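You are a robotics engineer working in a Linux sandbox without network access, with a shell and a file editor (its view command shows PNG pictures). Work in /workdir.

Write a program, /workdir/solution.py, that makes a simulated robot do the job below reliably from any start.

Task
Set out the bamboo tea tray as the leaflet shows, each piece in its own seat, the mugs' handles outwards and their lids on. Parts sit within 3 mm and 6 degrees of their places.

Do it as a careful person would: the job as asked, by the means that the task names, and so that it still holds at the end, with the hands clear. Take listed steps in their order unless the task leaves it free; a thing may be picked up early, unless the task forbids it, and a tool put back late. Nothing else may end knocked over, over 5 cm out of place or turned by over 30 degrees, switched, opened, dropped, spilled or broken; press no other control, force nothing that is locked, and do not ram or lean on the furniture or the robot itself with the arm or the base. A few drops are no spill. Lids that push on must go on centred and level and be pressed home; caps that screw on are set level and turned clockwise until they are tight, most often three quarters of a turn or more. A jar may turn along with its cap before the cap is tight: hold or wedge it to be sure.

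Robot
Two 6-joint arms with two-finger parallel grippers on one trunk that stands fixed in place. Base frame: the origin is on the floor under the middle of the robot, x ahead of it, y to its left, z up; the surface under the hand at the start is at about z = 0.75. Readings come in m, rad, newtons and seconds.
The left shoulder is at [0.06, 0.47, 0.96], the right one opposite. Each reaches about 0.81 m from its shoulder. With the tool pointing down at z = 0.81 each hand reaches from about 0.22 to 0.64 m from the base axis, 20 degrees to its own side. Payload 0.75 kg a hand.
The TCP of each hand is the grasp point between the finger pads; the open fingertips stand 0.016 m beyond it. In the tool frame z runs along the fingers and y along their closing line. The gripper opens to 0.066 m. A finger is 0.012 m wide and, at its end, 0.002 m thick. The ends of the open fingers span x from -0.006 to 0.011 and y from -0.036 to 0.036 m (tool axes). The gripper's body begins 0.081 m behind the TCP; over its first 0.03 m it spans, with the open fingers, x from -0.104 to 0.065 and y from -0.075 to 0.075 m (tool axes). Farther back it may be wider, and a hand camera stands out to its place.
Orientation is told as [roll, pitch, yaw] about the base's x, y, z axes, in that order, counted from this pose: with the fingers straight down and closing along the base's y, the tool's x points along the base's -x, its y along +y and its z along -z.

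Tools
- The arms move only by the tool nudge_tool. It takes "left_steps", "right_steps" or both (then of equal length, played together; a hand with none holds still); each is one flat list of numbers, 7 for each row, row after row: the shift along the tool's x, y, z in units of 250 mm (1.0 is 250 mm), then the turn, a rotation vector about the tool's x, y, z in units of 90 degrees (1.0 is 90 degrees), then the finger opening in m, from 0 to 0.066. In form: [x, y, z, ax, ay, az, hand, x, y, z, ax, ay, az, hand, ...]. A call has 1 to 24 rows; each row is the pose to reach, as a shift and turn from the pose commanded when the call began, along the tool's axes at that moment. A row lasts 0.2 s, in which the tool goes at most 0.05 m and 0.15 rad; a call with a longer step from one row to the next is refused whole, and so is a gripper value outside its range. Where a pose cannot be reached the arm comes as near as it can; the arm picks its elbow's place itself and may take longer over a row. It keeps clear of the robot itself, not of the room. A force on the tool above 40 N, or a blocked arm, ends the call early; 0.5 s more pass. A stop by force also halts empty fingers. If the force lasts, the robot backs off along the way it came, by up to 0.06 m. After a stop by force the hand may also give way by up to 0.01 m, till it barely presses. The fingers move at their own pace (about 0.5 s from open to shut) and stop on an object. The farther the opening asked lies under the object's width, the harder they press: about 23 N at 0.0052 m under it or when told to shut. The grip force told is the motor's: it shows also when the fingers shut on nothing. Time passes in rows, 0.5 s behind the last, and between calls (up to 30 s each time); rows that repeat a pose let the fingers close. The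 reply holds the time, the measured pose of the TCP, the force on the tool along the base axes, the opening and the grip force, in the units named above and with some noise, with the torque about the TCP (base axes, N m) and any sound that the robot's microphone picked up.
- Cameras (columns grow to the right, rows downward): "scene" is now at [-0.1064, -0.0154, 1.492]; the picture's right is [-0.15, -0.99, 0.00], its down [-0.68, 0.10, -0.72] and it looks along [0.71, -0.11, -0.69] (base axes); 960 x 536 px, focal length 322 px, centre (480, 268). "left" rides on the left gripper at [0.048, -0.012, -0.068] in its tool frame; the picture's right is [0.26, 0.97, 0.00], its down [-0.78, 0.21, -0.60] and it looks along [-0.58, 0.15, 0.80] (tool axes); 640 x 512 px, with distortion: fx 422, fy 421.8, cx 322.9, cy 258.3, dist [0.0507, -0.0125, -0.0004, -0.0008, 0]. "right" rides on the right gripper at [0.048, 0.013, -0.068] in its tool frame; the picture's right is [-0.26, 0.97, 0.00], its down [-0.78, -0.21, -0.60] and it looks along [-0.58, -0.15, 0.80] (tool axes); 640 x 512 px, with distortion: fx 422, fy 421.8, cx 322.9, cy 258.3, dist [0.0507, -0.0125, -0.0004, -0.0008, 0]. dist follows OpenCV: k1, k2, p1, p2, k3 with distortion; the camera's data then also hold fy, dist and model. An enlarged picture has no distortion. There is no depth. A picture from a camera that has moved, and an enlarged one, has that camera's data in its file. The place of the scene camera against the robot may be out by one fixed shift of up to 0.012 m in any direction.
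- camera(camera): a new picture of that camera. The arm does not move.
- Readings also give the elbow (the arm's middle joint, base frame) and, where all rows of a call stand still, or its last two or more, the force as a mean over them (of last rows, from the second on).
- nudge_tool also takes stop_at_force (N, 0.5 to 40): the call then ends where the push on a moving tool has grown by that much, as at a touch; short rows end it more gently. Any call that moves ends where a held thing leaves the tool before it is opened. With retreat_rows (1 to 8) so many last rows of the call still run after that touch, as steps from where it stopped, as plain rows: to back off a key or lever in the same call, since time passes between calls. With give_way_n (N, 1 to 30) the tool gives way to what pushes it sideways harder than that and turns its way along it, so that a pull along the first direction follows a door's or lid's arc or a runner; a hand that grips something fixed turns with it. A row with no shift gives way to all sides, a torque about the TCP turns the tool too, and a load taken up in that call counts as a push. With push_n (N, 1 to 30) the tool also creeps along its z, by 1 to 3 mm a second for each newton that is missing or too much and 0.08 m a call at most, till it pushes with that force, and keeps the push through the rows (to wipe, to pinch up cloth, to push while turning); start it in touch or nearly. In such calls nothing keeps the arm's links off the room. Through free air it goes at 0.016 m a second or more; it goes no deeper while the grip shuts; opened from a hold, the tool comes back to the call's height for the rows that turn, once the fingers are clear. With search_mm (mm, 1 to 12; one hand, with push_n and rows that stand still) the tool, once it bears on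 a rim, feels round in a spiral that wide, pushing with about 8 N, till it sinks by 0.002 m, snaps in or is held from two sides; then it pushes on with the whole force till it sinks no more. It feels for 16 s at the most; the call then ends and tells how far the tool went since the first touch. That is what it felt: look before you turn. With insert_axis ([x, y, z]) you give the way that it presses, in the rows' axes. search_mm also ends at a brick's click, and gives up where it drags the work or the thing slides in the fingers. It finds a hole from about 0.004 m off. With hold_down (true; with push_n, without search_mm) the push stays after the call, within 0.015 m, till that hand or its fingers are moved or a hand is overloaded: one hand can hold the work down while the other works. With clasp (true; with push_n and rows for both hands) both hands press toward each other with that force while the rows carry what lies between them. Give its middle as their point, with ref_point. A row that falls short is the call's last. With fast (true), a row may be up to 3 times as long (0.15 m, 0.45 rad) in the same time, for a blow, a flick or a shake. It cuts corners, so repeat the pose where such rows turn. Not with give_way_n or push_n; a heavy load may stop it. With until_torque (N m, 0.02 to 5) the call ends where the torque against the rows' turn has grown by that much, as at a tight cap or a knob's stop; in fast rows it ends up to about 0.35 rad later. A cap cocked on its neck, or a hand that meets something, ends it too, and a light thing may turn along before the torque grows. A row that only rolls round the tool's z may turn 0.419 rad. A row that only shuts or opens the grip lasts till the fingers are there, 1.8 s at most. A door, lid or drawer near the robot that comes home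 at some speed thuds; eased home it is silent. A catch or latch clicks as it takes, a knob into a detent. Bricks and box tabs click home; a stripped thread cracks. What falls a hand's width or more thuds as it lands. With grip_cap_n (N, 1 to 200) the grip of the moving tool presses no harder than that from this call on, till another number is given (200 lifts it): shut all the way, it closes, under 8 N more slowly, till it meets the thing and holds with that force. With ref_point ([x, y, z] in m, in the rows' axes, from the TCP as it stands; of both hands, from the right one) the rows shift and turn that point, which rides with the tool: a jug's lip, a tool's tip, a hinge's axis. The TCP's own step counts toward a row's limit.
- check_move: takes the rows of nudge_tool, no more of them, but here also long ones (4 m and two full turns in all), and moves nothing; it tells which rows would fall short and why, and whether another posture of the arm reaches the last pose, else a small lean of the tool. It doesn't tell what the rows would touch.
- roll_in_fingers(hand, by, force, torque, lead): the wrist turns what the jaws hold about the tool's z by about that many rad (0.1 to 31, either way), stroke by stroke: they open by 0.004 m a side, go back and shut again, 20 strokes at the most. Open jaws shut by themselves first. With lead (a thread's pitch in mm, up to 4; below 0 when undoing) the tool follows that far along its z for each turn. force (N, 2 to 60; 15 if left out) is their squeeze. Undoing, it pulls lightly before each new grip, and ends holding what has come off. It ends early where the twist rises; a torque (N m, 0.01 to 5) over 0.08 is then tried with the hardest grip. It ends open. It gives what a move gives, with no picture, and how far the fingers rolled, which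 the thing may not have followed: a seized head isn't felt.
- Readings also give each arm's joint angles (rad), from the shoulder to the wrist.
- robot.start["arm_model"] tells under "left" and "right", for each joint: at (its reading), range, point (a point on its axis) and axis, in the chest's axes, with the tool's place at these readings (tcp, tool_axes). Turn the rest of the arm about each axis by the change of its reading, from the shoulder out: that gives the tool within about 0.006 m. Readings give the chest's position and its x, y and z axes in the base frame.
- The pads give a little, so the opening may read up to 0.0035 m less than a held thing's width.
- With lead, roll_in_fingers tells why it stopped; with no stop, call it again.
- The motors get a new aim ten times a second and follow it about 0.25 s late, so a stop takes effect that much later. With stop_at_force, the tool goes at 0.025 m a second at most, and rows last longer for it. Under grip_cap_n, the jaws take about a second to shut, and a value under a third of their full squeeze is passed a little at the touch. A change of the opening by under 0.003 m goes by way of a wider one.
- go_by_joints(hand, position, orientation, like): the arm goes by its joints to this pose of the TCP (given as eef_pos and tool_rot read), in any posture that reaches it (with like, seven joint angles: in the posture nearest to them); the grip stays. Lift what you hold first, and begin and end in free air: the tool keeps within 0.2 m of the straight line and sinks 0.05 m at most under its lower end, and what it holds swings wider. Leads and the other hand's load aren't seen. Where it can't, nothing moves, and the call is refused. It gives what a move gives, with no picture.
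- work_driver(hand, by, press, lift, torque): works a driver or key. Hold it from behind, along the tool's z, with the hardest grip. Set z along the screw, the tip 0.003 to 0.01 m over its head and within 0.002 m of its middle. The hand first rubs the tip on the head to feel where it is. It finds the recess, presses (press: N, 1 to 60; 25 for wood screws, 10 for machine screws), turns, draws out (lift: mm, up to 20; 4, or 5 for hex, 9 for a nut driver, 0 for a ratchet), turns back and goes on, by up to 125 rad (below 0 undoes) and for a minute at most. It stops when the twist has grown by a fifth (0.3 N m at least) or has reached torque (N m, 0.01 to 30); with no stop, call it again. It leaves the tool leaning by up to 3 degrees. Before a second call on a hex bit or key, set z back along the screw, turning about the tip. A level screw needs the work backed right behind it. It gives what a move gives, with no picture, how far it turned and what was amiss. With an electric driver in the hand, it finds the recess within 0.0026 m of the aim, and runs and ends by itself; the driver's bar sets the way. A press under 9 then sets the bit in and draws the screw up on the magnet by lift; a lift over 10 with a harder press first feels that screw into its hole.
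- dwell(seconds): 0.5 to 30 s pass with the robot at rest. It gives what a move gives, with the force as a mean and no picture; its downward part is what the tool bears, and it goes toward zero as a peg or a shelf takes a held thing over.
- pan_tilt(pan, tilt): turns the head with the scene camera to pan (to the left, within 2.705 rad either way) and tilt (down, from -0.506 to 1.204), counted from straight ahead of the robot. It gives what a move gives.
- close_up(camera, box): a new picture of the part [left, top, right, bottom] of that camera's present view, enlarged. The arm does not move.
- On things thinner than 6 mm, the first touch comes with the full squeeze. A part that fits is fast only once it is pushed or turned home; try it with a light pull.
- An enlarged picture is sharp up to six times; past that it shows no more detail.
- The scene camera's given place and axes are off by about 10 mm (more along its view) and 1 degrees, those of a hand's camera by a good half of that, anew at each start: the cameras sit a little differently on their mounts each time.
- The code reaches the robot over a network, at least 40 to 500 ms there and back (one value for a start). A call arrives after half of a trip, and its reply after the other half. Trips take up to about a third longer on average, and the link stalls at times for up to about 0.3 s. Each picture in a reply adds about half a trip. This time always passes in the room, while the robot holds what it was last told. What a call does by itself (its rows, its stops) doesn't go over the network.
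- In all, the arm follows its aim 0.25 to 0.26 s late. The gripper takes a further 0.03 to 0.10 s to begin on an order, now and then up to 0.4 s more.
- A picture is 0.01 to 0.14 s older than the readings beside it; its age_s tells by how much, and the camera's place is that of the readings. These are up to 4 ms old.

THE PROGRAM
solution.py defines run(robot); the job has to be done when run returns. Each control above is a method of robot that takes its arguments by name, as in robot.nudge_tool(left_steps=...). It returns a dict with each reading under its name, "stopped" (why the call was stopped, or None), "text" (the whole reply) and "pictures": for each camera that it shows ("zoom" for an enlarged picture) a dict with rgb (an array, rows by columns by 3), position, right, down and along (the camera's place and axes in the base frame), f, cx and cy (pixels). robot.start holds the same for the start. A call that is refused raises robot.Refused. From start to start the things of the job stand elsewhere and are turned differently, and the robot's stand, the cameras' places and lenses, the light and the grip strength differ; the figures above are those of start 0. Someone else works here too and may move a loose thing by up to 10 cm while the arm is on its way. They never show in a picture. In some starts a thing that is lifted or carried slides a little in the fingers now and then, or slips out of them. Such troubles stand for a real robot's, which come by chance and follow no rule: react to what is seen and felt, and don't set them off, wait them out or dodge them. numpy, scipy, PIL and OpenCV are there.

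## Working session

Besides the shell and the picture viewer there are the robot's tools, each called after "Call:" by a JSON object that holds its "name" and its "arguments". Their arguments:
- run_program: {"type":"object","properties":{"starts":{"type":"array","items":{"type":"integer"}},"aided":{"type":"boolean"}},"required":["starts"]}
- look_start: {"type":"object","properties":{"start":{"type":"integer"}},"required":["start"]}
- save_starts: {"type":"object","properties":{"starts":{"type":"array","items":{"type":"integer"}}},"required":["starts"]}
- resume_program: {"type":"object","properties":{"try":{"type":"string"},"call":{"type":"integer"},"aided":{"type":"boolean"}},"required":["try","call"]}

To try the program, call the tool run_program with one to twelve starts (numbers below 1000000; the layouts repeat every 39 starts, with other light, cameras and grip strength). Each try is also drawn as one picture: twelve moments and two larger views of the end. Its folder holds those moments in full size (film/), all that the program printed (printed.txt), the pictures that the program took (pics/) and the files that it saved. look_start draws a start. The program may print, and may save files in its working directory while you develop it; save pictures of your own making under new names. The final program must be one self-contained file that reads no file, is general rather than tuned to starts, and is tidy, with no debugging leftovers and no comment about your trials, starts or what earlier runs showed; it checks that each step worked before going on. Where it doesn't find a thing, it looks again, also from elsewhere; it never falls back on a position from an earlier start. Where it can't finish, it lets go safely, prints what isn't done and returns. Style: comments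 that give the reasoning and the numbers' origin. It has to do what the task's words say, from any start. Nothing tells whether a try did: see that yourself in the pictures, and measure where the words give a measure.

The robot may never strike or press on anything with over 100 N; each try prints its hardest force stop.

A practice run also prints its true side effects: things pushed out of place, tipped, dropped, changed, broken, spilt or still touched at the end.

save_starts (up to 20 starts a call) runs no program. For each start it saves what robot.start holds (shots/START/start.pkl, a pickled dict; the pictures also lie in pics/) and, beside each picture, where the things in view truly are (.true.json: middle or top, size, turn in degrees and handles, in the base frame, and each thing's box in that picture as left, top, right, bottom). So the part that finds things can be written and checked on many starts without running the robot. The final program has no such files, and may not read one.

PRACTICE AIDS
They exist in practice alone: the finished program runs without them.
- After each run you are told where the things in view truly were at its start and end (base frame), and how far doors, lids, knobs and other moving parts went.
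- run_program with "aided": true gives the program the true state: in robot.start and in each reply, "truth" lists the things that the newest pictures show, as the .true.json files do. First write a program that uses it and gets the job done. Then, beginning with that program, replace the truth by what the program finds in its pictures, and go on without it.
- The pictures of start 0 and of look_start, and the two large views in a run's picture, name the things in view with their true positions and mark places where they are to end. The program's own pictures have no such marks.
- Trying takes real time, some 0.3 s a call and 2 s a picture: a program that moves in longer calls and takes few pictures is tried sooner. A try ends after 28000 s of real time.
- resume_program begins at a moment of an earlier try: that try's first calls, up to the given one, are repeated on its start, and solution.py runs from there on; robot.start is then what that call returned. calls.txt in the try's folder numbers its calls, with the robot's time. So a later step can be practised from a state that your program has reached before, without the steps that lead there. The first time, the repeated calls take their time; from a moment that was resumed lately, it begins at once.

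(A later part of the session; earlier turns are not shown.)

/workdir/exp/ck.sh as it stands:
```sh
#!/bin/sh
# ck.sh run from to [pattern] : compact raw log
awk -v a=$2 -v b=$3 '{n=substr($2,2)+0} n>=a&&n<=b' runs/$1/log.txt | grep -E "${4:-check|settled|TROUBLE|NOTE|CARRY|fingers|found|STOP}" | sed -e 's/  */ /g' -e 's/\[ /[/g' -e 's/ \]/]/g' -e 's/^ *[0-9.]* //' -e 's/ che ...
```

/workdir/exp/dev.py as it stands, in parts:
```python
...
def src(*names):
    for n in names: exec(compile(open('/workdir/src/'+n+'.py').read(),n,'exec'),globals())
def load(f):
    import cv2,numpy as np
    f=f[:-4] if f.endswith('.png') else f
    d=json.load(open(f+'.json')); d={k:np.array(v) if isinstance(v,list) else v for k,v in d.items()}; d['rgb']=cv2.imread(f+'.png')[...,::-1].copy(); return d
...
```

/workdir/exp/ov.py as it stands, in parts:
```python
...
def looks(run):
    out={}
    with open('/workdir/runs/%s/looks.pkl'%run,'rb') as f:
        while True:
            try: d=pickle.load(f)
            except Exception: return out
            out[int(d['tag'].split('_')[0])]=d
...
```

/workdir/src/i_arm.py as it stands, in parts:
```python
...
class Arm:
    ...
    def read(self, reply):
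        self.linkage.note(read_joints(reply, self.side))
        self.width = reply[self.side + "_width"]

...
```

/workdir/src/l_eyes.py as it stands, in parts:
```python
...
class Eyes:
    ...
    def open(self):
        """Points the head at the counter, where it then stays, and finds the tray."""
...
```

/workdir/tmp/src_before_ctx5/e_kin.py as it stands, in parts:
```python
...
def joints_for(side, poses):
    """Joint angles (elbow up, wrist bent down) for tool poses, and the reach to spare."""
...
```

View /workdir/runs/014_start3/film.png

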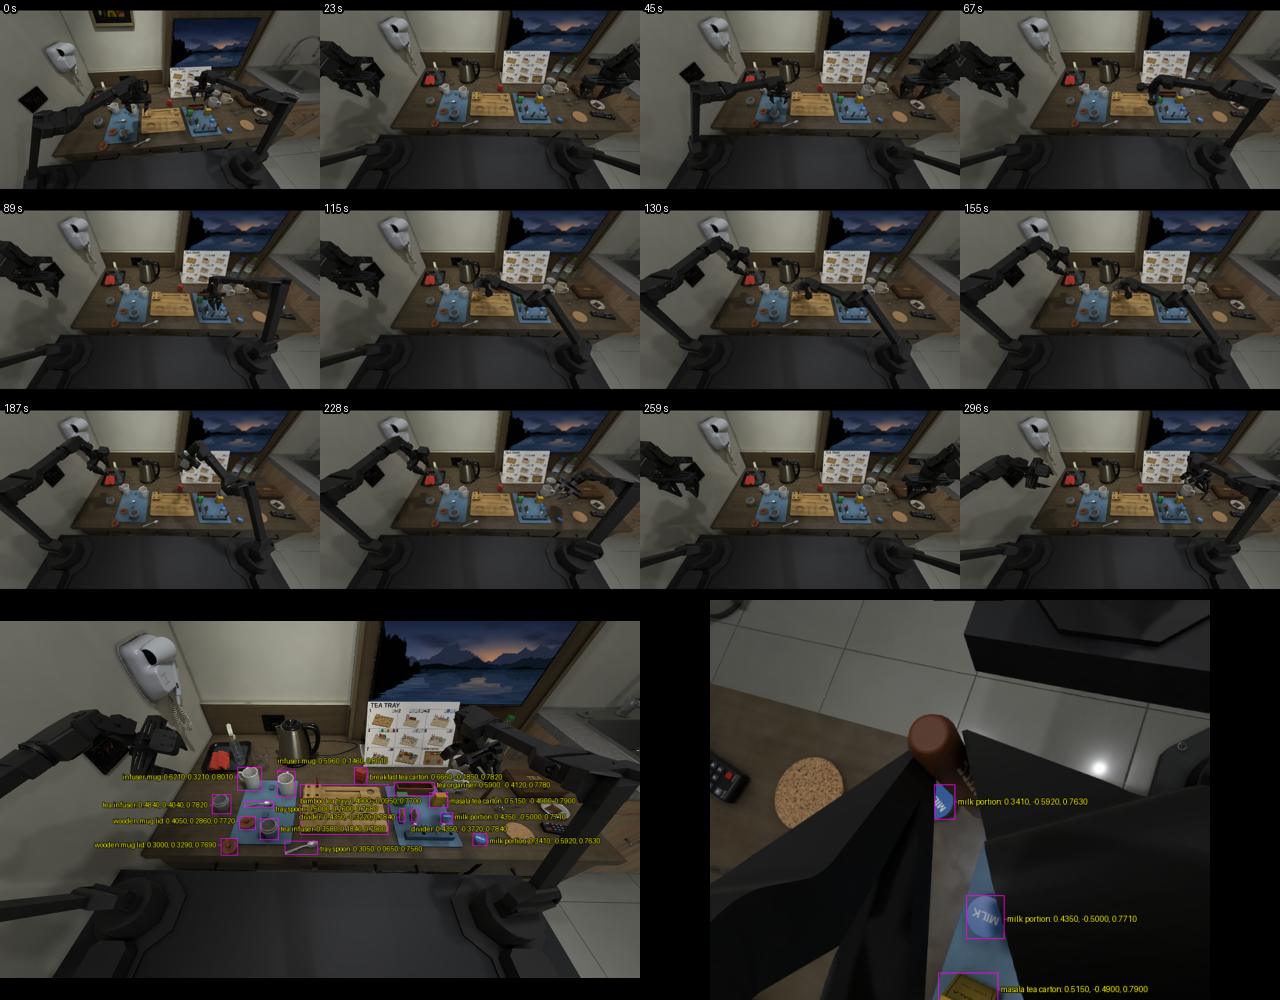

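```bash
cd /workdir && ls runs/014_start3 | head -20; python3 - <<'E'
exec(open('/workdir/exp/dev.py').read(),globals()); src('a_geom','c_mesh','c_things','d_view','e_kin')
import pickle
np.set_printoptions(precision=2,suppress=True,linewidth=200)
out=[]
with open('/workdir/runs/014_start3/looks.pkl','rb') as f:
    while True:
        try: out.append(pickle.load(f))
        except Exception: break
for d in out:
    n=int(d['tag'].split('_')[0])
    if 88<n<145:
        s,p,w,pl=d['arms'][1]
        print(d['tag'],p[:3,3],p[:3,2],joints_for('right',p))
E
python3 - <<'E'
import pickle
d=pickle.load(open('/workdir/shots/3/start.pkl','rb'))
for j in d['arm_model']['right']['joints'] if 'joints' in d['arm_model']['right'] else d['arm_model']['right']: print(j)
E
```

```text
calibrated.pkl
calls.txt
film
film.png
last_survey.pkl
log.txt
looks.pkl
pics
printed.txt
solution.py
survey.pkl
90_right [0.56 0.01 0.88] [ 0.56  0.3  -0.77] (array([ 0.81,  0.94,  0.81, -0.29,  0.75, -2.69]), np.float64(0.02846790664295562))
91_leftzoom [0.57 0.01 0.88] [ 0.56  0.3  -0.77] (array([ 0.81,  0.94,  0.81, -0.29,  0.75, -2.69]), np.float64(0.028467716523088216))
92_zoom [0.56 0.01 0.88] [ 0.56  0.3  -0.77] (array([ 0.81,  0.94,  0.81, -0.29,  0.75, -2.69]), np.float64(0.02844017128838572))
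99_right [ 0.37 -0.49  1.08] [-0.43  0.71 -0.56] (array([-0.39,  0.23,  1.5 ,  0.64,  2.17,  0.65]), np.float64(0.12491871454586329))
102_right [ 0.37 -0.49  1.04] [-0.4   0.71 -0.58] (array([-0.4 ,  0.27,  1.57,  0.6 ,  2.06,  0.57]), np.float64(0.1377244270641707))
120_zoom [ 0.23 -0.49  1.13] [-0.01 -0.04 -1.  ] (array([-0.08, -0.58,  1.86, -0.04,  1.87, -0.03]), np.float64(0.1978055039518966))
121_zoom [ 0.23 -0.49  1.13] [-0.01 -0.04 -1.  ] (array([-0.08, -0.58,  1.86, -0.04,  1.87, -0.03]), np.float64(0.1977831917946133))
122_zoom [ 0.23 -0.49  1.13] [-0.01 -0.04 -1.  ] (array([-0.08, -0.58,  1.86, -0.04,  1.87, -0.03]), np.float64(0.1977636988299208))
120_zoom [ 0.23 -0.49  1.13] [-0.01 -0.04 -1.  ] (array([-0.08, -0.58,  1.86, -0.04,  1.87, -0.03]), np.float64(0.19772961547693052))
121_zoom [ 0.23 -0.49  1.13] [-0.01 -0.04 -1.  ] (array([-0.08, -0.58,  1.86, -0.04,  1.87, -0.03]), np.float64(0.19771125906242437))
122_zoom [ 0.23 -0.49  1.13] [-0.01 -0.04 -1.  ] (array([-0.08, -0.58,  1.86, -0.04,  1.87, -0.03]), np.float64(0.19770592676554494))
126_right [ 0.35 -0.48  0.86] [-0.68 -0.39 -0.62] (array([ 0.15,  0.55,  1.74, -0.29,  1.71, -0.3 ]), np.float64(0.17124012543101225))
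128_right [ 0.35 -0.48  0.85] [-0.68 -0.39 -0.62] (array([ 0.15,  0.59,  1.75, -0.28,  1.67, -0.29]), np.float64(0.1730466339629288))
141_right [ 0.35 -0.49  1.05] [-0.66 -0.39 -0.64] (array([ 0.14,  0.27,  1.5 , -0.37,  2.18, -0.45]), np.float64(0.12456692383522178))
142_leftzoom [ 0.35 -0.49  1.05] [-0.66 -0.39 -0.64] (array([ 0.14,  0.27,  1.5 , -0.37,  2.18, -0.45]), np.float64(0.12458121456979732))
143_zoom [ 0.35 -0.49  1.05] [-0.66 -0.39 -0.64] (array([ 0.14,  0.27,  1.5 , -0.37,  2.18, -0.45]), np.float64(0.1245898680128687))
at
range
point
axis
slides
tcp
tool_axes
```

```bash
cd /workdir && python3 - <<'E'
import pickle
d=pickle.load(open('/workdir/shots/3/start.pkl','rb'))
print(d['arm_model']['right']['range'], d['arm_model']['left']['range'])
E
echo "== 9";  W=170 exp/ck.sh 014_start9 130 218 'check|settled|STROKE|TROUBLE|NOTE|CARRY|fingers|move l pace [0-9]\.|move l pace 10'| head -60
```

```text
[[-3.05433, 3.05433], [-1.81514, 1.22173], [0.0, 0.0], [0.03491, 3.10669], [-3.05433, 3.05433], [-1.8326, 2.19911], [-3.05433, 3.05433]] [[-3.05433, 3.05433], [-1.81514, 1.22173], [0.0, 0.0], [0.03491, 3.10669], [-3.05433, 3.05433], [-1.8326, 2.19911], [-3.05433, 3.05433]]
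== 9
c130 T 0.87 s[-0. 0. 0.2 1. 1.6 0.4] e[3.7 14.3 -0.] tilt 0/0
c130 CARRY infuser [426.1 363.2 790.3] tilt 0 seat [0. 0. 33.] left cost 1.3 w56 pad[0. -0.8 61.9] lean 40>40 seat drop 0 cpu 45
c136 move l pace 10.0 miss [0.2 166.6 -75.2] dq [293. 63. 265. 112.2 12.7 549.6] F [14.4 -10.4 2.] w 66.1
c137 T 0.80 e[-0.9 15.2 0.2] tilt 0/0
c140 move l pace 3.8 miss [-12.2 129.3 -79.2] dq [224.9 90.6 219.9 81.8 -15.1 437.] F [13.3 -8.9 -1.1] w 66.1
c142 move l pace 10.0 miss [-20.7 224.1 -173.5] dq [420. -90.6 939.7 -40.7 -285.9 742.3] F [-3.8 3.6 -1.1] w 66.1
c145 move l pace 10.0 miss [-4.8 50.7 -28.1] dq [84.6 43.8 61.9 55.3 -6.9 184.6] F [2.1 -1.5 -0.2] w 66.1
c146 move l pace 10.0 miss [-2.7 50.5 -25.6] dq [87.2 43.9 51. 53.2 -0.8 184.5] F [-1.3 0.9 -1.5] w 66.1
c147 move l pace 10.0 miss [-2.1 48.4 -23.8] dq [82.8 38.4 50.7 53.7 -4.9 186.5] F [-4. 1.5 -1.8] w 66.1
c148 fingers l asked 0.0 read 0.1
c148 TROUBLE in pick the left hand missed the infuser
c149 fingers l asked 10.1 read 10.0
c150 move l pace 10.0 miss [0.1 51.4 -24.9] dq [94.9 12.1 101.2 29.6 -9.6 205.3] F [3.1 -1.8 -0.2] w 10.0
c153 fingers r asked 76.1 read 66.1
c161 CARRY infuser [426.1 363.3 790.2] tilt 0 seat [0. 0. 33.] left cost 1.3 w56 pad[0. -0.8 61.9] lean 40>40 seat drop 0 cpu 53
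c165 move l pace 10.0 miss [1. -4.1 6.9] dq [-7.1 -17.3 -0.3 -4.2 0.2 -6.9] F [-0.5 0.5 -0.4] w 66.0
c166 T 0.91 e[-0.6 14.3 1.3] tilt 0/0
c167 move l pace 3.8 miss [1.2 -5. 0.8] dq [-9.5 -1.4 -6.2 -3.1 -3.8 -14.7] F [-2.1 2. 1.5] w 66.0
c168 move l pace 10.0 miss [2. -0.2 1.5] dq [0.1 -1.5 -6.4 1.7 0.8 -2.5] F [8.6 -3.9 2.2] w 66.0
c169 move l pace 10.0 miss [-0.3 -2.1 0.5] dq [-4.7 -0.6 -1.4 -1.1 1. -0.] F [3. -0.7 0.6] w 66.0
c170 move l pace 10.0 miss [-0.5 -2.1 0.5] dq [-4.8 -0.4 -1.1 -1.4 1.4 -1.9] F [6.1 -2.9 -0.3] w 66.0
c171 move l pace 10.0 miss [-0.2 -2.2 0.2] dq [-4.9 -0.4 -1. -1.2 -0.5 -3.8] F [-0.5 -0.1 -0.4] w 66.0
c172 fingers l asked 0.0 read 53.0
c173 move l pace 5.0 miss [0.9 -2. 3.2] dq [-3.8 -7.5 -1.8 -0.8 -0.3 -4.6] F [1.1 -0.4 -0.8] w 53.0
c181 T 0.68 h[-1.7 -4.8 -1.4 2.2 -0.4 0.6] s[5.1 -1.4 -0. -1.7 10. 67.9] e[8.2 13.1 0.1] tilt 5/1
c181 NOTE rethink in put_down 
c181 NOTE new leg left cost 0.6 w54 pad[-0. 0.5 61.9] lean 40>35 seat drop 0
c186 T 0.42 h[1.3 4.8 1.1 -2.2 0. 0.4] s[-4.5 2.3 0. -3.5 0.9 70.9] e[6.5 13.8 0.1] tilt 5/5
c186 NOTE rethink in put_down 
c186 NOTE new leg left cost 0.5 w54 pad[-0.2 -0.3 61.3] lean 35>40 seat drop 0
c190 T 0.61 h[-1.2 -4.5 -1.1 1.9 -0.1 -0.5] s[4.5 -1.6 -0. 1.6 6.1 63.7] e[8.6 12.9 -0.1] tilt 5/0
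c191 move l pace 3.8 miss [-2.4 -1.4 3.1] dq [-4.3 -4.2 -0.8 1. 1.6 -5.2] F [3.2 -6.8 -0.4] w 53.0
c194 T 0.14 h[0. -0.1 0. 0. 0.1 0.] s[-4.1 2.1 -0. -2.6 0.4 54.2] e[6.7 13.9 0.5] tilt 5/5
c195 move l pace 10.0 miss [0.6 -0. 3.2] dq [0.7 -1.8 -7.1 -2.4 7.2 -1.] F [3.1 -8.4 -1.5] w 53.0
c196 move l pace 10.0 miss [-3.3 -2.4 0.8] dq [-4.9 1.7 -6.1 -5.3 3.4 0.7] F [-2.4 7.5 -1.5] w 53.0
c197 move l pace 10.0 miss [0.5 0.4 2.] dq [1.7 -4.7 3.1 -2.9 -2. -0.5] F [2.4 -4.9 -1.2] w 53.0
c198 move l pace 10.0 miss [-3.1 -1.5 3.4] dq [-5.8 -3.7 -3.8 1.3 7. -0.3] F [3.7 -9. 0.5] w 53.0
c198 S [-0.1 0. -0. -1.4 3. 51.6]
c199 move l pace 2.5 miss [0.9 -0.1 3.3] dq [2. -2.9 -5. -6.3 3.8 6.2] F [4.6 -12.4 0.5] w 53.0
c201 T 0.68 h[0. 0. 0. 0. 0. -0.] s[0.1 0.2 -0. 0.5 0.4 45.] e[6.5 13.8 0.3] tilt 0/0
c201 STROKE infuser goal 48.0 got 45.0 [0.1 0.2 -0. 0.5 0.4 45.] bend 0.69 wrist 0.77
c202 move l pace 2.5 miss [-1.6 -2.2 2.2] dq [-3.2 0.4 -6.2 -1.9 1. 3.7] F [-4.5 9.1 -2.5] w 53.0
c204 T 0.72 h[-0. 0. -0. -0. 0. 0.1] s[0.1 0.2 -0. -1.9 3.3 32.5] e[6.5 13.4 0.8] tilt 0/0
c204 STROKE infuser goal 34.0 got 32.5 [0.1 0.2 -0. -1.9 3.3 32.5] bend 0.71 wrist 0.74
c205 move l pace 2.5 miss [0.8 0.1 1.] dq [2. -2. 1.3 -3.4 -2.9 2.5] F [-0.8 2.5 -1.6] w 53.0
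c207 T 0.74 h[-0. -0. -0. -0. 0. 0.1] s[0.2 0.2 -0. 0.4 1.5 21.3] e[6.6 14.2 0.6] tilt 0/0
c207 STROKE infuser goal 21.5 got 21.3 [0.2 0.2 -0. 0.4 1.5 21.3] bend 0.72 wrist 0.71
c208 move l pace 2.5 miss [-0.5 -1.4 2.7] dq [-1.9 -3.7 2. 5.7 -6. -5.3] F [0. -2. -1.1] w 53.0
c210 T 0.78 h[0. -0.1 0. 0. 0. -0.1] s[-0.1 0.2 -0. -0.9 2. 8.2] e[6.4 14.3 0.5] tilt 0/0
c210 STROKE infuser goal 10.3 got 8.2 [-0.1 0.2 -0. -0.9 2. 8.2] bend 0.74 wrist 0.69
c211 move l pace 2.5 miss [0.4 1.2 -0.] dq [1.3 -3.5 6.6 0.2 -2.4 -4.9] F [-1.3 3.2 -0.9] w 53.0
c213 T 0.73 h[0. 0. 0. -0.1 0. 0.] s[0.2 0.1 -0. 1.7 1.7 0.8] e[5.8 13.9 0.1] tilt 0/0
c213 STROKE infuser goal -2.8 got 0.9 [0.2 0.1 -0. 1.7 1.7 0.8] bend 0.74 wrist 0.67
c214 fingers l asked 63.8 read 63.7
c215 move l pace 10.0 miss [-0.4 -0.3 1.6] dq [-0.2 -2. -1.6 -4. 2.3 -0.4] F [1. -1.4 -0.7] w 63.7
c218 T 0.74 s[-0.1 0. 0. 1.6 1.5 0.3] e[5.8 14. 0.5] tilt 0/0
c218 CARRY infuser [288.6 485. 781.6] tilt 0 seat [0. 0. 33.] left cost 0.0 w56 pad[0. 0. 59.7] lean 0>0 seat drop 0 cpu 65
```

```bash
cd /workdir && echo "== 8";  W=170 exp/ck.sh 014_start8 222 256 'check|SEATED|TROUBLE|NOTE|CARRY|see|found|SURVEY'| head -40
```

```text
== 8
c222 see 222_right tra:0.90 org:0.42! redcar:0.85 div:0.58 div:0.72
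c223 see 223_leftzoom tra:0.95 org:0.67 redcar:0.76 spo:0.32! div:0.30! div:0.56 rigmat:0.97 inf:0.98
c223 T 0.76 h[0.6 -0.4 -0.1 -1.3 0.5 -1.6] s[0.6 0.2 -0.2 -0.3 0.5 21.6] e[6.5 3.8 0.6] tilt 1/0
c225 see 225_right tra:0.90 org:0.40! redcar:0.85 div:0.84 div:0.33!
c226 see 226_leftzoom tra:0.93 org:0.65 redcar:0.80 spo:0.45! div:0.06! div:0.73 inf:0.97 rigmat:0.93
c226 T 0.80 h[0.2 -0. 0.1 -0.8 0.2 -1.2] s[-0.6 0.5 0.4 -0.2 -2.5 8.2] e[5.9 2.5 0.2] tilt 1/1
c228 see 228_right tra:0.89 org:0.39! redcar:0.83 div:0.31! div:0.86
c229 see 229_leftzoom tra:0.92 org:0.62 redcar:0.77 spo:0.44! inf:0.98 rigmat:0.95
c229 T 0.77 h[0.1 -0. -0.4 -0.6 0.2 -1.3] s[0. 0.4 -0.2 0.4 -1.1 0.4] e[6.5 2.6 0.4] tilt 0/0
c232 see 232_right tra:0.87 org:0.46! redcar:0.96 div:0.69 div:0.74
c233 see 233_leftzoom tra:0.91 org:0.66 redcar:0.82 spo:0.37! div:0.48! inf:0.97 rigmat:0.94
c234 see 234_zoom tra:0.96 org:0.71 lefmat:0.57 mug:0.97 inf:0.83 redcar:0.77 div:0.68 div:0.76
c234 T 0.77 s[-0.1 -0.1 -0.2 1. -0.7 0.1] e[5.7 3.3 0.2] tilt 0/0
c234 SEATED #.....#..#..........
c247 see 245_zoom tra:0.96 lefmat:0.82 rigmat:0.84 org:0.77 mug:0.98 spo:0.41! cofsti:0.90 sugsti:0.99 grecar:0.95 inf:0.86 redcar:0.66 spo:0.77 lid:0.84 div:0.72 div:0.8
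c247 see 246_zoom lefmat:0.85 tra:0.92 mug:0.96 mug:0.97 spo:0.81 inf:0.84 inf:0.86 lid:0.89 redcar:0.87 lid:0.85 org:0.68
c247 see 247_zoom rigmat:0.88 tra:0.98 spo:0.41! cofsti:0.91 sugsti:0.92 cofsti:0.88 sugsti:0.93 grecar:0.96 yelcar:0.85 org:0.86 div:0.79 mil:0.97 mil:0.95
c247 see 245_zoom tra:0.96 lefmat:0.82 rigmat:0.84 org:0.77 mug:0.98 spo:0.41! cofsti:0.90 sugsti:0.88 grecar:0.95 inf:0.86 redcar:0.66 spo:0.77 lid:0.87 div:0.72 div:0.8
c247 see 246_zoom lefmat:0.85 tra:0.92 mug:0.96 mug:0.97 spo:0.81 inf:0.84 inf:0.86 redcar:0.87 lid:0.89 lid:0.85 org:0.68
c247 see 247_zoom rigmat:0.88 tra:0.98 spo:0.40! cofsti:0.91 sugsti:0.91 cofsti:0.87 sugsti:0.87 grecar:0.96 yelcar:0.84 org:0.87 div:0.78 mil:0.97 mil:0.95
c247 found spoon 0.92 [252.9 311.9 755.3] tilt 1 e[5.9 2.9 -0.7] tilt 1/0
c248 SURVEY missing [] cpu 5
c248 NOTE hunt []
c251 see 249_zoom tra:0.96 lefmat:0.82 rigmat:0.84 org:0.76 mug:0.98 cofsti:0.89 sugsti:0.94 grecar:0.95 inf:0.87 redcar:0.67 spo:0.77 lid:0.87 spo:1.00 div:0.72 div:0.88
c251 see 250_zoom lefmat:0.85 tra:0.92 spo:0.92 mug:0.96 mug:0.97 spo:0.81 inf:0.84 inf:0.85 redcar:0.87 lid:0.88 lid:0.85 org:0.71
c251 see 251_zoom rigmat:0.88 tra:0.98 cofsti:0.91 sugsti:0.91 cofsti:0.89 sugsti:0.89 grecar:0.96 yelcar:0.85 org:0.87 div:0.79 mil:0.96 mil:0.96
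c251 see 249_zoom tra:0.96 lefmat:0.81 rigmat:0.84 org:0.76 mug:0.98 cofsti:0.90 sugsti:0.96 grecar:0.95 inf:0.87 redcar:0.66 spo:0.77 lid:0.86 spo:1.00 div:0.71 div:0.84
c251 see 250_zoom lefmat:0.85 tra:0.92 spo:0.93 mug:0.96 mug:0.97 spo:0.83 inf:0.84 inf:0.85 redcar:0.87 lid:0.87 lid:0.84 org:0.71
c251 see 251_zoom rigmat:0.88 tra:0.98 cofsti:0.90 sugsti:0.91 sugsti:0.87 cofsti:0.89 grecar:0.96 yelcar:0.85 org:0.87 div:0.79 mil:0.96 mil:0.96
c252 SURVEY missing [] cpu 3
c252 NOTE hunt []
c255 see 253_zoom tra:0.96 lefmat:0.82 rigmat:0.84 org:0.76 mug:0.98 cofsti:0.90 sugsti:0.95 grecar:0.95 inf:0.87 redcar:0.66 spo:0.76 lid:0.86 spo:1.00 div:0.72 div:0.85
c255 see 254_zoom lefmat:0.85 tra:0.92 spo:0.93 mug:0.96 mug:0.97 spo:0.83 inf:0.85 inf:0.85 redcar:0.87 lid:0.88 lid:0.84 org:0.69
c255 see 255_zoom rigmat:0.88 tra:0.98 sugsti:0.90 cofsti:0.91 sugsti:0.92 cofsti:0.91 grecar:0.96 yelcar:0.85 org:0.86 div:0.79 mil:0.97 mil:0.96
c255 see 253_zoom tra:0.96 lefmat:0.81 rigmat:0.84 org:0.76 mug:0.98 cofsti:0.90 sugsti:0.95 grecar:0.95 inf:0.87 redcar:0.66 spo:0.77 lid:0.85 spo:1.00 div:0.71 div:0.85
c255 see 254_zoom lefmat:0.85 tra:0.92 spo:0.93 mug:0.96 mug:0.97 spo:0.83 inf:0.85 inf:0.85 redcar:0.87 lid:0.87 lid:0.84 org:0.69
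c255 see 255_zoom rigmat:0.88 tra:0.98 sugsti:0.90 cofsti:0.91 sugsti:0.92 cofsti:0.90 grecar:0.96 yelcar:0.85 org:0.87 div:0.79 mil:0.97 mil:0.96
c256 SURVEY missing [] cpu 2
c256 NOTE hunt []
c256 CARRY yellow carton [281.3 -518.4 781.8] tilt 0 seat [0. 0. 4.] right cost 0.7 w27 pad[0. 0.9 48.4] lean 30>30 seat drop 0 cpu 70
```

```bash
cd /workdir && W=170 exp/ck.sh 014_start9 128 140 'move|see|watcher|glance'; cat > exp/arms.py <<'E'
# arms.py run from to : joint angles of both arms at the looks
exec(open('/workdir/exp/dev.py').read(),globals()); src('a_geom','c_mesh','c_things','d_view','e_kin')
np.set_printoptions(precision=2,suppress=True,linewidth=200)
with open('/workdir/runs/%s/looks.pkl'%sys.argv[1],'rb') as f:
    while True:
        try: d=pickle.load(f)
        except Exception: break
        if int(sys.argv[2])<=int(d['tag'].split('_')[0])<=int(sys.argv[3]):
            print(d['tag'],*[(p[:3,3],joints_for(s,p)[0]) for s,p,w,pl in d['arms']])
E
python3 exp/arms.py 014_start9 128 140 | sed 's/array//g'; python3 exp/ov.py 014_start8 1 0 225 228 232; cat src/f_belief.py
```

```text
c128 see 128_left tra:0.38! mug:0.83 lefmat:0.92
c129 see 129_rightzoom tra:0.85 lefmat:0.84 mug:0.79 spo:0.32! lid:0.87 mug:0.98
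c130 see 130_zoom tra:0.88 lefmat:0.70 mug:0.87 mug:0.92 grecar:0.85 spo:0.97 lid:0.83
c132 move l pace 30.0 miss [12.2 228.2 -93.5] dq [399. 6.5 448.4 132.9 -5.4 738.1] F [8.6 -8.6 3.] w 66.1
c133 glance True [] cpu 0.4
c134 see 134_left lefmat:0.81 tra:0.80 spo:0.78 mug:0.85 inf:0.51
c136 move l pace 10.0 miss [0.2 166.6 -75.2] dq [293. 63. 265. 112.2 12.7 549.6] F [14.4 -10.4 2.] w 66.1
c137 see 137_left lefmat:0.91 spo:0.87 tra:0.71 inf:0.80 lid:0.89 mug:0.82
c140 move l pace 3.8 miss [-12.2 129.3 -79.2] dq [224.9 90.6 219.9 81.8 -15.1 437.] F [13.3 -8.9 -1.1] w 66.1
128_left (([0.39, 0.03, 0.89]), ([-0.86,  0.96,  0.62, -0.19,  1.74, -0.98])) (([ 0.44, -0.33,  1.07]), ([ 0.13,  0.12,  1.46,  0.43,  1.56, -1.85]))
129_rightzoom (([0.39, 0.03, 0.89]), ([-0.86,  0.96,  0.62, -0.19,  1.74, -0.98])) (([ 0.44, -0.33,  1.07]), ([ 0.13,  0.12,  1.46,  0.43,  1.56, -1.85]))
130_zoom (([0.39, 0.03, 0.89]), ([-0.86,  0.96,  0.62, -0.19,  1.74, -0.98])) (([ 0.44, -0.33,  1.07]), ([ 0.13,  0.12,  1.46,  0.43,  1.56, -1.85]))
134_left (([0.42, 0.13, 0.95]), ([-0.69,  0.72,  0.87, -0.13,  1.8 , -0.74])) (([ 0.44, -0.33,  1.07]), ([ 0.13,  0.12,  1.46,  0.43,  1.56, -1.85]))
137_left (([0.43, 0.19, 0.92]), ([-0.59,  0.69,  1.02, -0.11,  1.78, -0.55])) (([ 0.44, -0.33,  1.07]), ([ 0.13,  0.12,  1.46,  0.43,  1.56, -1.85]))


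# --------------------------------------------------------------------------
# The estimate.  The hands lie degrees and millimetres from where they are read
# and the seats leave less than a millimetre, so one Kalman filter holds all
# that is uncertain: the arms' errors, the cameras' mounts and every pose.
# Each picture measures the things in it relative to its camera.
# --------------------------------------------------------------------------

def spreads(turns, shifts, about=np.zeros(3)):
    """The covariance of a pose that may turn about a point and shift by so much."""
    carry = np.eye(6)
    carry[3:, :3] = skew(about)
    sizes = np.concatenate([np.broadcast_to(turns, 3), np.broadcast_to(shifts, 3)])
    return carry * sizes ** 2 @ carry.T


class Belief:
    SIZE = 210  # 2 arms of 24 numbers; 3 cameras, 3 boards and 20 pieces of 6

    def __init__(self):
        self.cov = np.zeros((self.SIZE, self.SIZE))
        self.nodes, self.used = [], 0

    def claim(self, node, count):
        self.nodes.append(node)
        self.used += count
        return slice(self.used - count, self.used)

    def reset(self, columns, cov):
        self.cov[columns] = self.cov[:, columns] = 0
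        self.cov[columns, columns] = cov

    @staticmethod
    def link(camera, frame):
        """How a frame moves against a camera, along its own axes, as the estimate changes."""
        return np.linalg.solve(twist_map(frame.pose), frame.sway() - camera.sway())

    def doubt(self, camera, frame):
        link = self.link(camera, frame)
        return link @ self.cov @ link.T

    def absorb(self, camera, frame, fit, floor):
        """Takes in a fit; floor is the error that no number of edge points averages out."""
        seen = inv(camera.pose) @ fit.pose
        temper = np.linalg.inv(np.eye(6) + fit.info @ floor)
        info, pull = temper @ fit.info, temper @ fit.pull
        total = np.zeros(self.SIZE)
        for attempt in range(4):
            link = self.link(camera, frame)
            miss = six_of(inv(frame.pose) @ camera.pose @ seen) + link @ total
            carried = self.cov @ link.T
            gain = carried @ np.linalg.inv(np.eye(6) + info @ link @ carried)
            step = gain @ (info @ miss + pull) - total
            total += step
            settled = attempt == 3 or np.abs(step).max() < 0.002
            if settled:
                self.cov -= gain @ info @ carried.T
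                self.cov = (self.cov + self.cov.T) / 2
            for node in self.nodes:
                node.correct(step[node.columns])
            if settled:
                return


class Frame:
    """An uncertain pose that may ride on another."""

    def __init__(self, belief):
        self.belief, self.columns = belief, belief.claim(self, 6)
        self.parent, self.local = None, np.eye(4)

    @property
    def pose(self):
        return self.local if self.parent is None else self.parent.pose @ self.local

    def put(self, pose, cov, parent=None):
        self.parent = parent
        self.local = pose.copy() if parent is None else inv(parent.pose) @ pose
        self.belief.reset(self.columns, cov)

    def loosen(self, cov):
        self.belief.cov[self.columns, self.columns] += cov

    def sway(self):
        """The twist of the frame for a change of each number of the estimate."""
        sway = np.zeros((6, Belief.SIZE)) if self.parent is None else self.parent.sway()
        sway[:, self.columns] += twist_map(self.pose)
        return sway

    def correct(self, step):
        """Moves the frame.  Its doubt stays put in space, lest a common shift seem measured."""
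        if step.any():
            self.local = self.local @ small_pose(step)
            back, cov = twist_map(inv(small_pose(step))), self.belief.cov
            cov[self.columns] = back @ cov[self.columns]
            cov[:, self.columns] = cov[:, self.columns] @ back.T

    def rides_on(self, other):
        return self.parent is other or isinstance(self.parent, Frame) and self.parent.rides_on(other)


class Thing(Frame):
    """A board or a piece.  It is `known` while pictures confirm its estimated pose."""

    veil = False

    def __init__(self, belief, kind):
        super().__init__(belief)
        self.kind, self.mesh, self.name = kind, kind.mesh, kind.name
        self.known = False
        self.misses = 0  # pictures in a row that should have shown it and did not

    @property
    def middle(self):
        return apply(self.pose, self.mesh.middle)

    def slack(self, turns, shifts):
        return spreads(turns, shifts, self.mesh.middle)

    def nudge(self, mm):
        """The covariance of a push by about so many mm.

        Held, a thing slides along the pads and swivels about their closing line.  Level, it
        mostly slides over its ground; propped up, it may move in any way.
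        """
        size = mm * MM
        angle = size / max(self.mesh.radius, 30 * MM)
        if isinstance(self.parent, Linkage):
            frame, turns, shifts = self.parent.pose @ pose_of(pos=PAD), (0.35, 1, 0.35), (0.7, 0.15, 0.7)
        else:
            level = max(rest @ self.pose[2, :3] for rest in self.kind.rests) > np.cos(6 * DEG)
            rise = 0.02 if self.kind.is_board else 0.2 if level else 1
            frame, turns, shifts = pose_of(pos=self.middle), (rise, rise, 1), (1, 1, rise)
        link = twist_map(inv(self.pose) @ frame)
        return link @ spreads(angle * np.array(turns), size * np.array(shifts)) @ link.T

    def put(self, pose, cov, parent=None):
        super().put(pose, cov, parent)
        self.known, self.misses = True, 0

    def forget(self):
        self.put(self.pose, self.nudge(3.0))
        self.known = False


class Linkage:
    """Where a hand truly is, given its joints' readings.

    Each joint has an offset and gives under the torque on it, the shoulder is mounted a
    little off, and a rest ("play") changes as the arm moves.  The spreads are those that
    came out of fitting this model to pictures of the tray from many postures.
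    """

    OFFSET = np.array([1.2, 0.6, 0.6, 3.0, 1.8, 2.2]) * DEG
    GIVE = np.full(6, 0.005)  # rad per N m
    PLAY = np.array([0.9, 1.0, 1.2, 2.0, 2.0, 2.0]) * 1e-3
    MOUNT = np.repeat([0.003, 1.5 * MM], 3)

    def __init__(self, belief, side, joints):
        self.belief, self.side, self.columns = belief, side, belief.claim(self, 24)
        belief.reset(self.columns,
                     np.diag(np.concatenate([self.OFFSET, self.GIVE, self.PLAY, self.MOUNT]) ** 2))
        self.errors = np.zeros((4, 6))
        self.joints, self.load = joints, 0.0
        self.correct(np.zeros(24))

    def at(self, joints):
        """The true pose at these readings, with the joints' axes, places and torques."""
        offset, give, play, mount = self.errors
        torques = weight_torques(*chain(self.side, joints), self.load)
        pose, axes, places = chain(self.side, joints + offset + give * torques + play)
        foot = pose_of(pos=SHOULDER[self.side])
        return foot @ small_pose(mount) @ inv(foot) @ pose, axes, places, torques

    def readings_for(self, pose):
        """The readings at which the hand truly has a pose, and the reach to spare."""
        offset, give, play, mount = self.errors
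        foot = pose_of(pos=SHOULDER[self.side])
        angles, spare = joints_for(self.side, foot @ inv(small_pose(mount)) @ inv(foot) @ pose)
        joints = angles - offset - play
        return joints - give * weight_torques(*chain(self.side, joints), self.load), spare

    def correct(self, step):
        self.errors += step.reshape(4, 6)
        self.pose, self.axes, self.places, self.torques = self.at(self.joints)

    def sway(self):
        sway = np.zeros((6, Belief.SIZE))
        twists = joint_twists(self.axes, self.places)
        sway[:, self.columns] = np.hstack([twists, twists * self.torques, twists,
                                           twist_map(pose_of(pos=SHOULDER[self.side]))])
        return sway

    def note(self, joints):
        """Takes a new reading; the play is forgotten the more, the farther the arm went."""
        travel = np.abs(joints - self.joints).max()
        kept = np.exp(-travel / 0.25 - min(travel / 0.1, 0.05))
        play = slice(self.columns.start + 12, self.columns.start + 18)
        cov = self.belief.cov
        cov[play] *= kept
        cov[:, play] *= kept
        cov[play, play] += np.diag((1 - kept ** 2) * self.PLAY ** 2)
        self.errors[2] *= kept
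        self.joints = joints
        self.correct(np.zeros(24))
```

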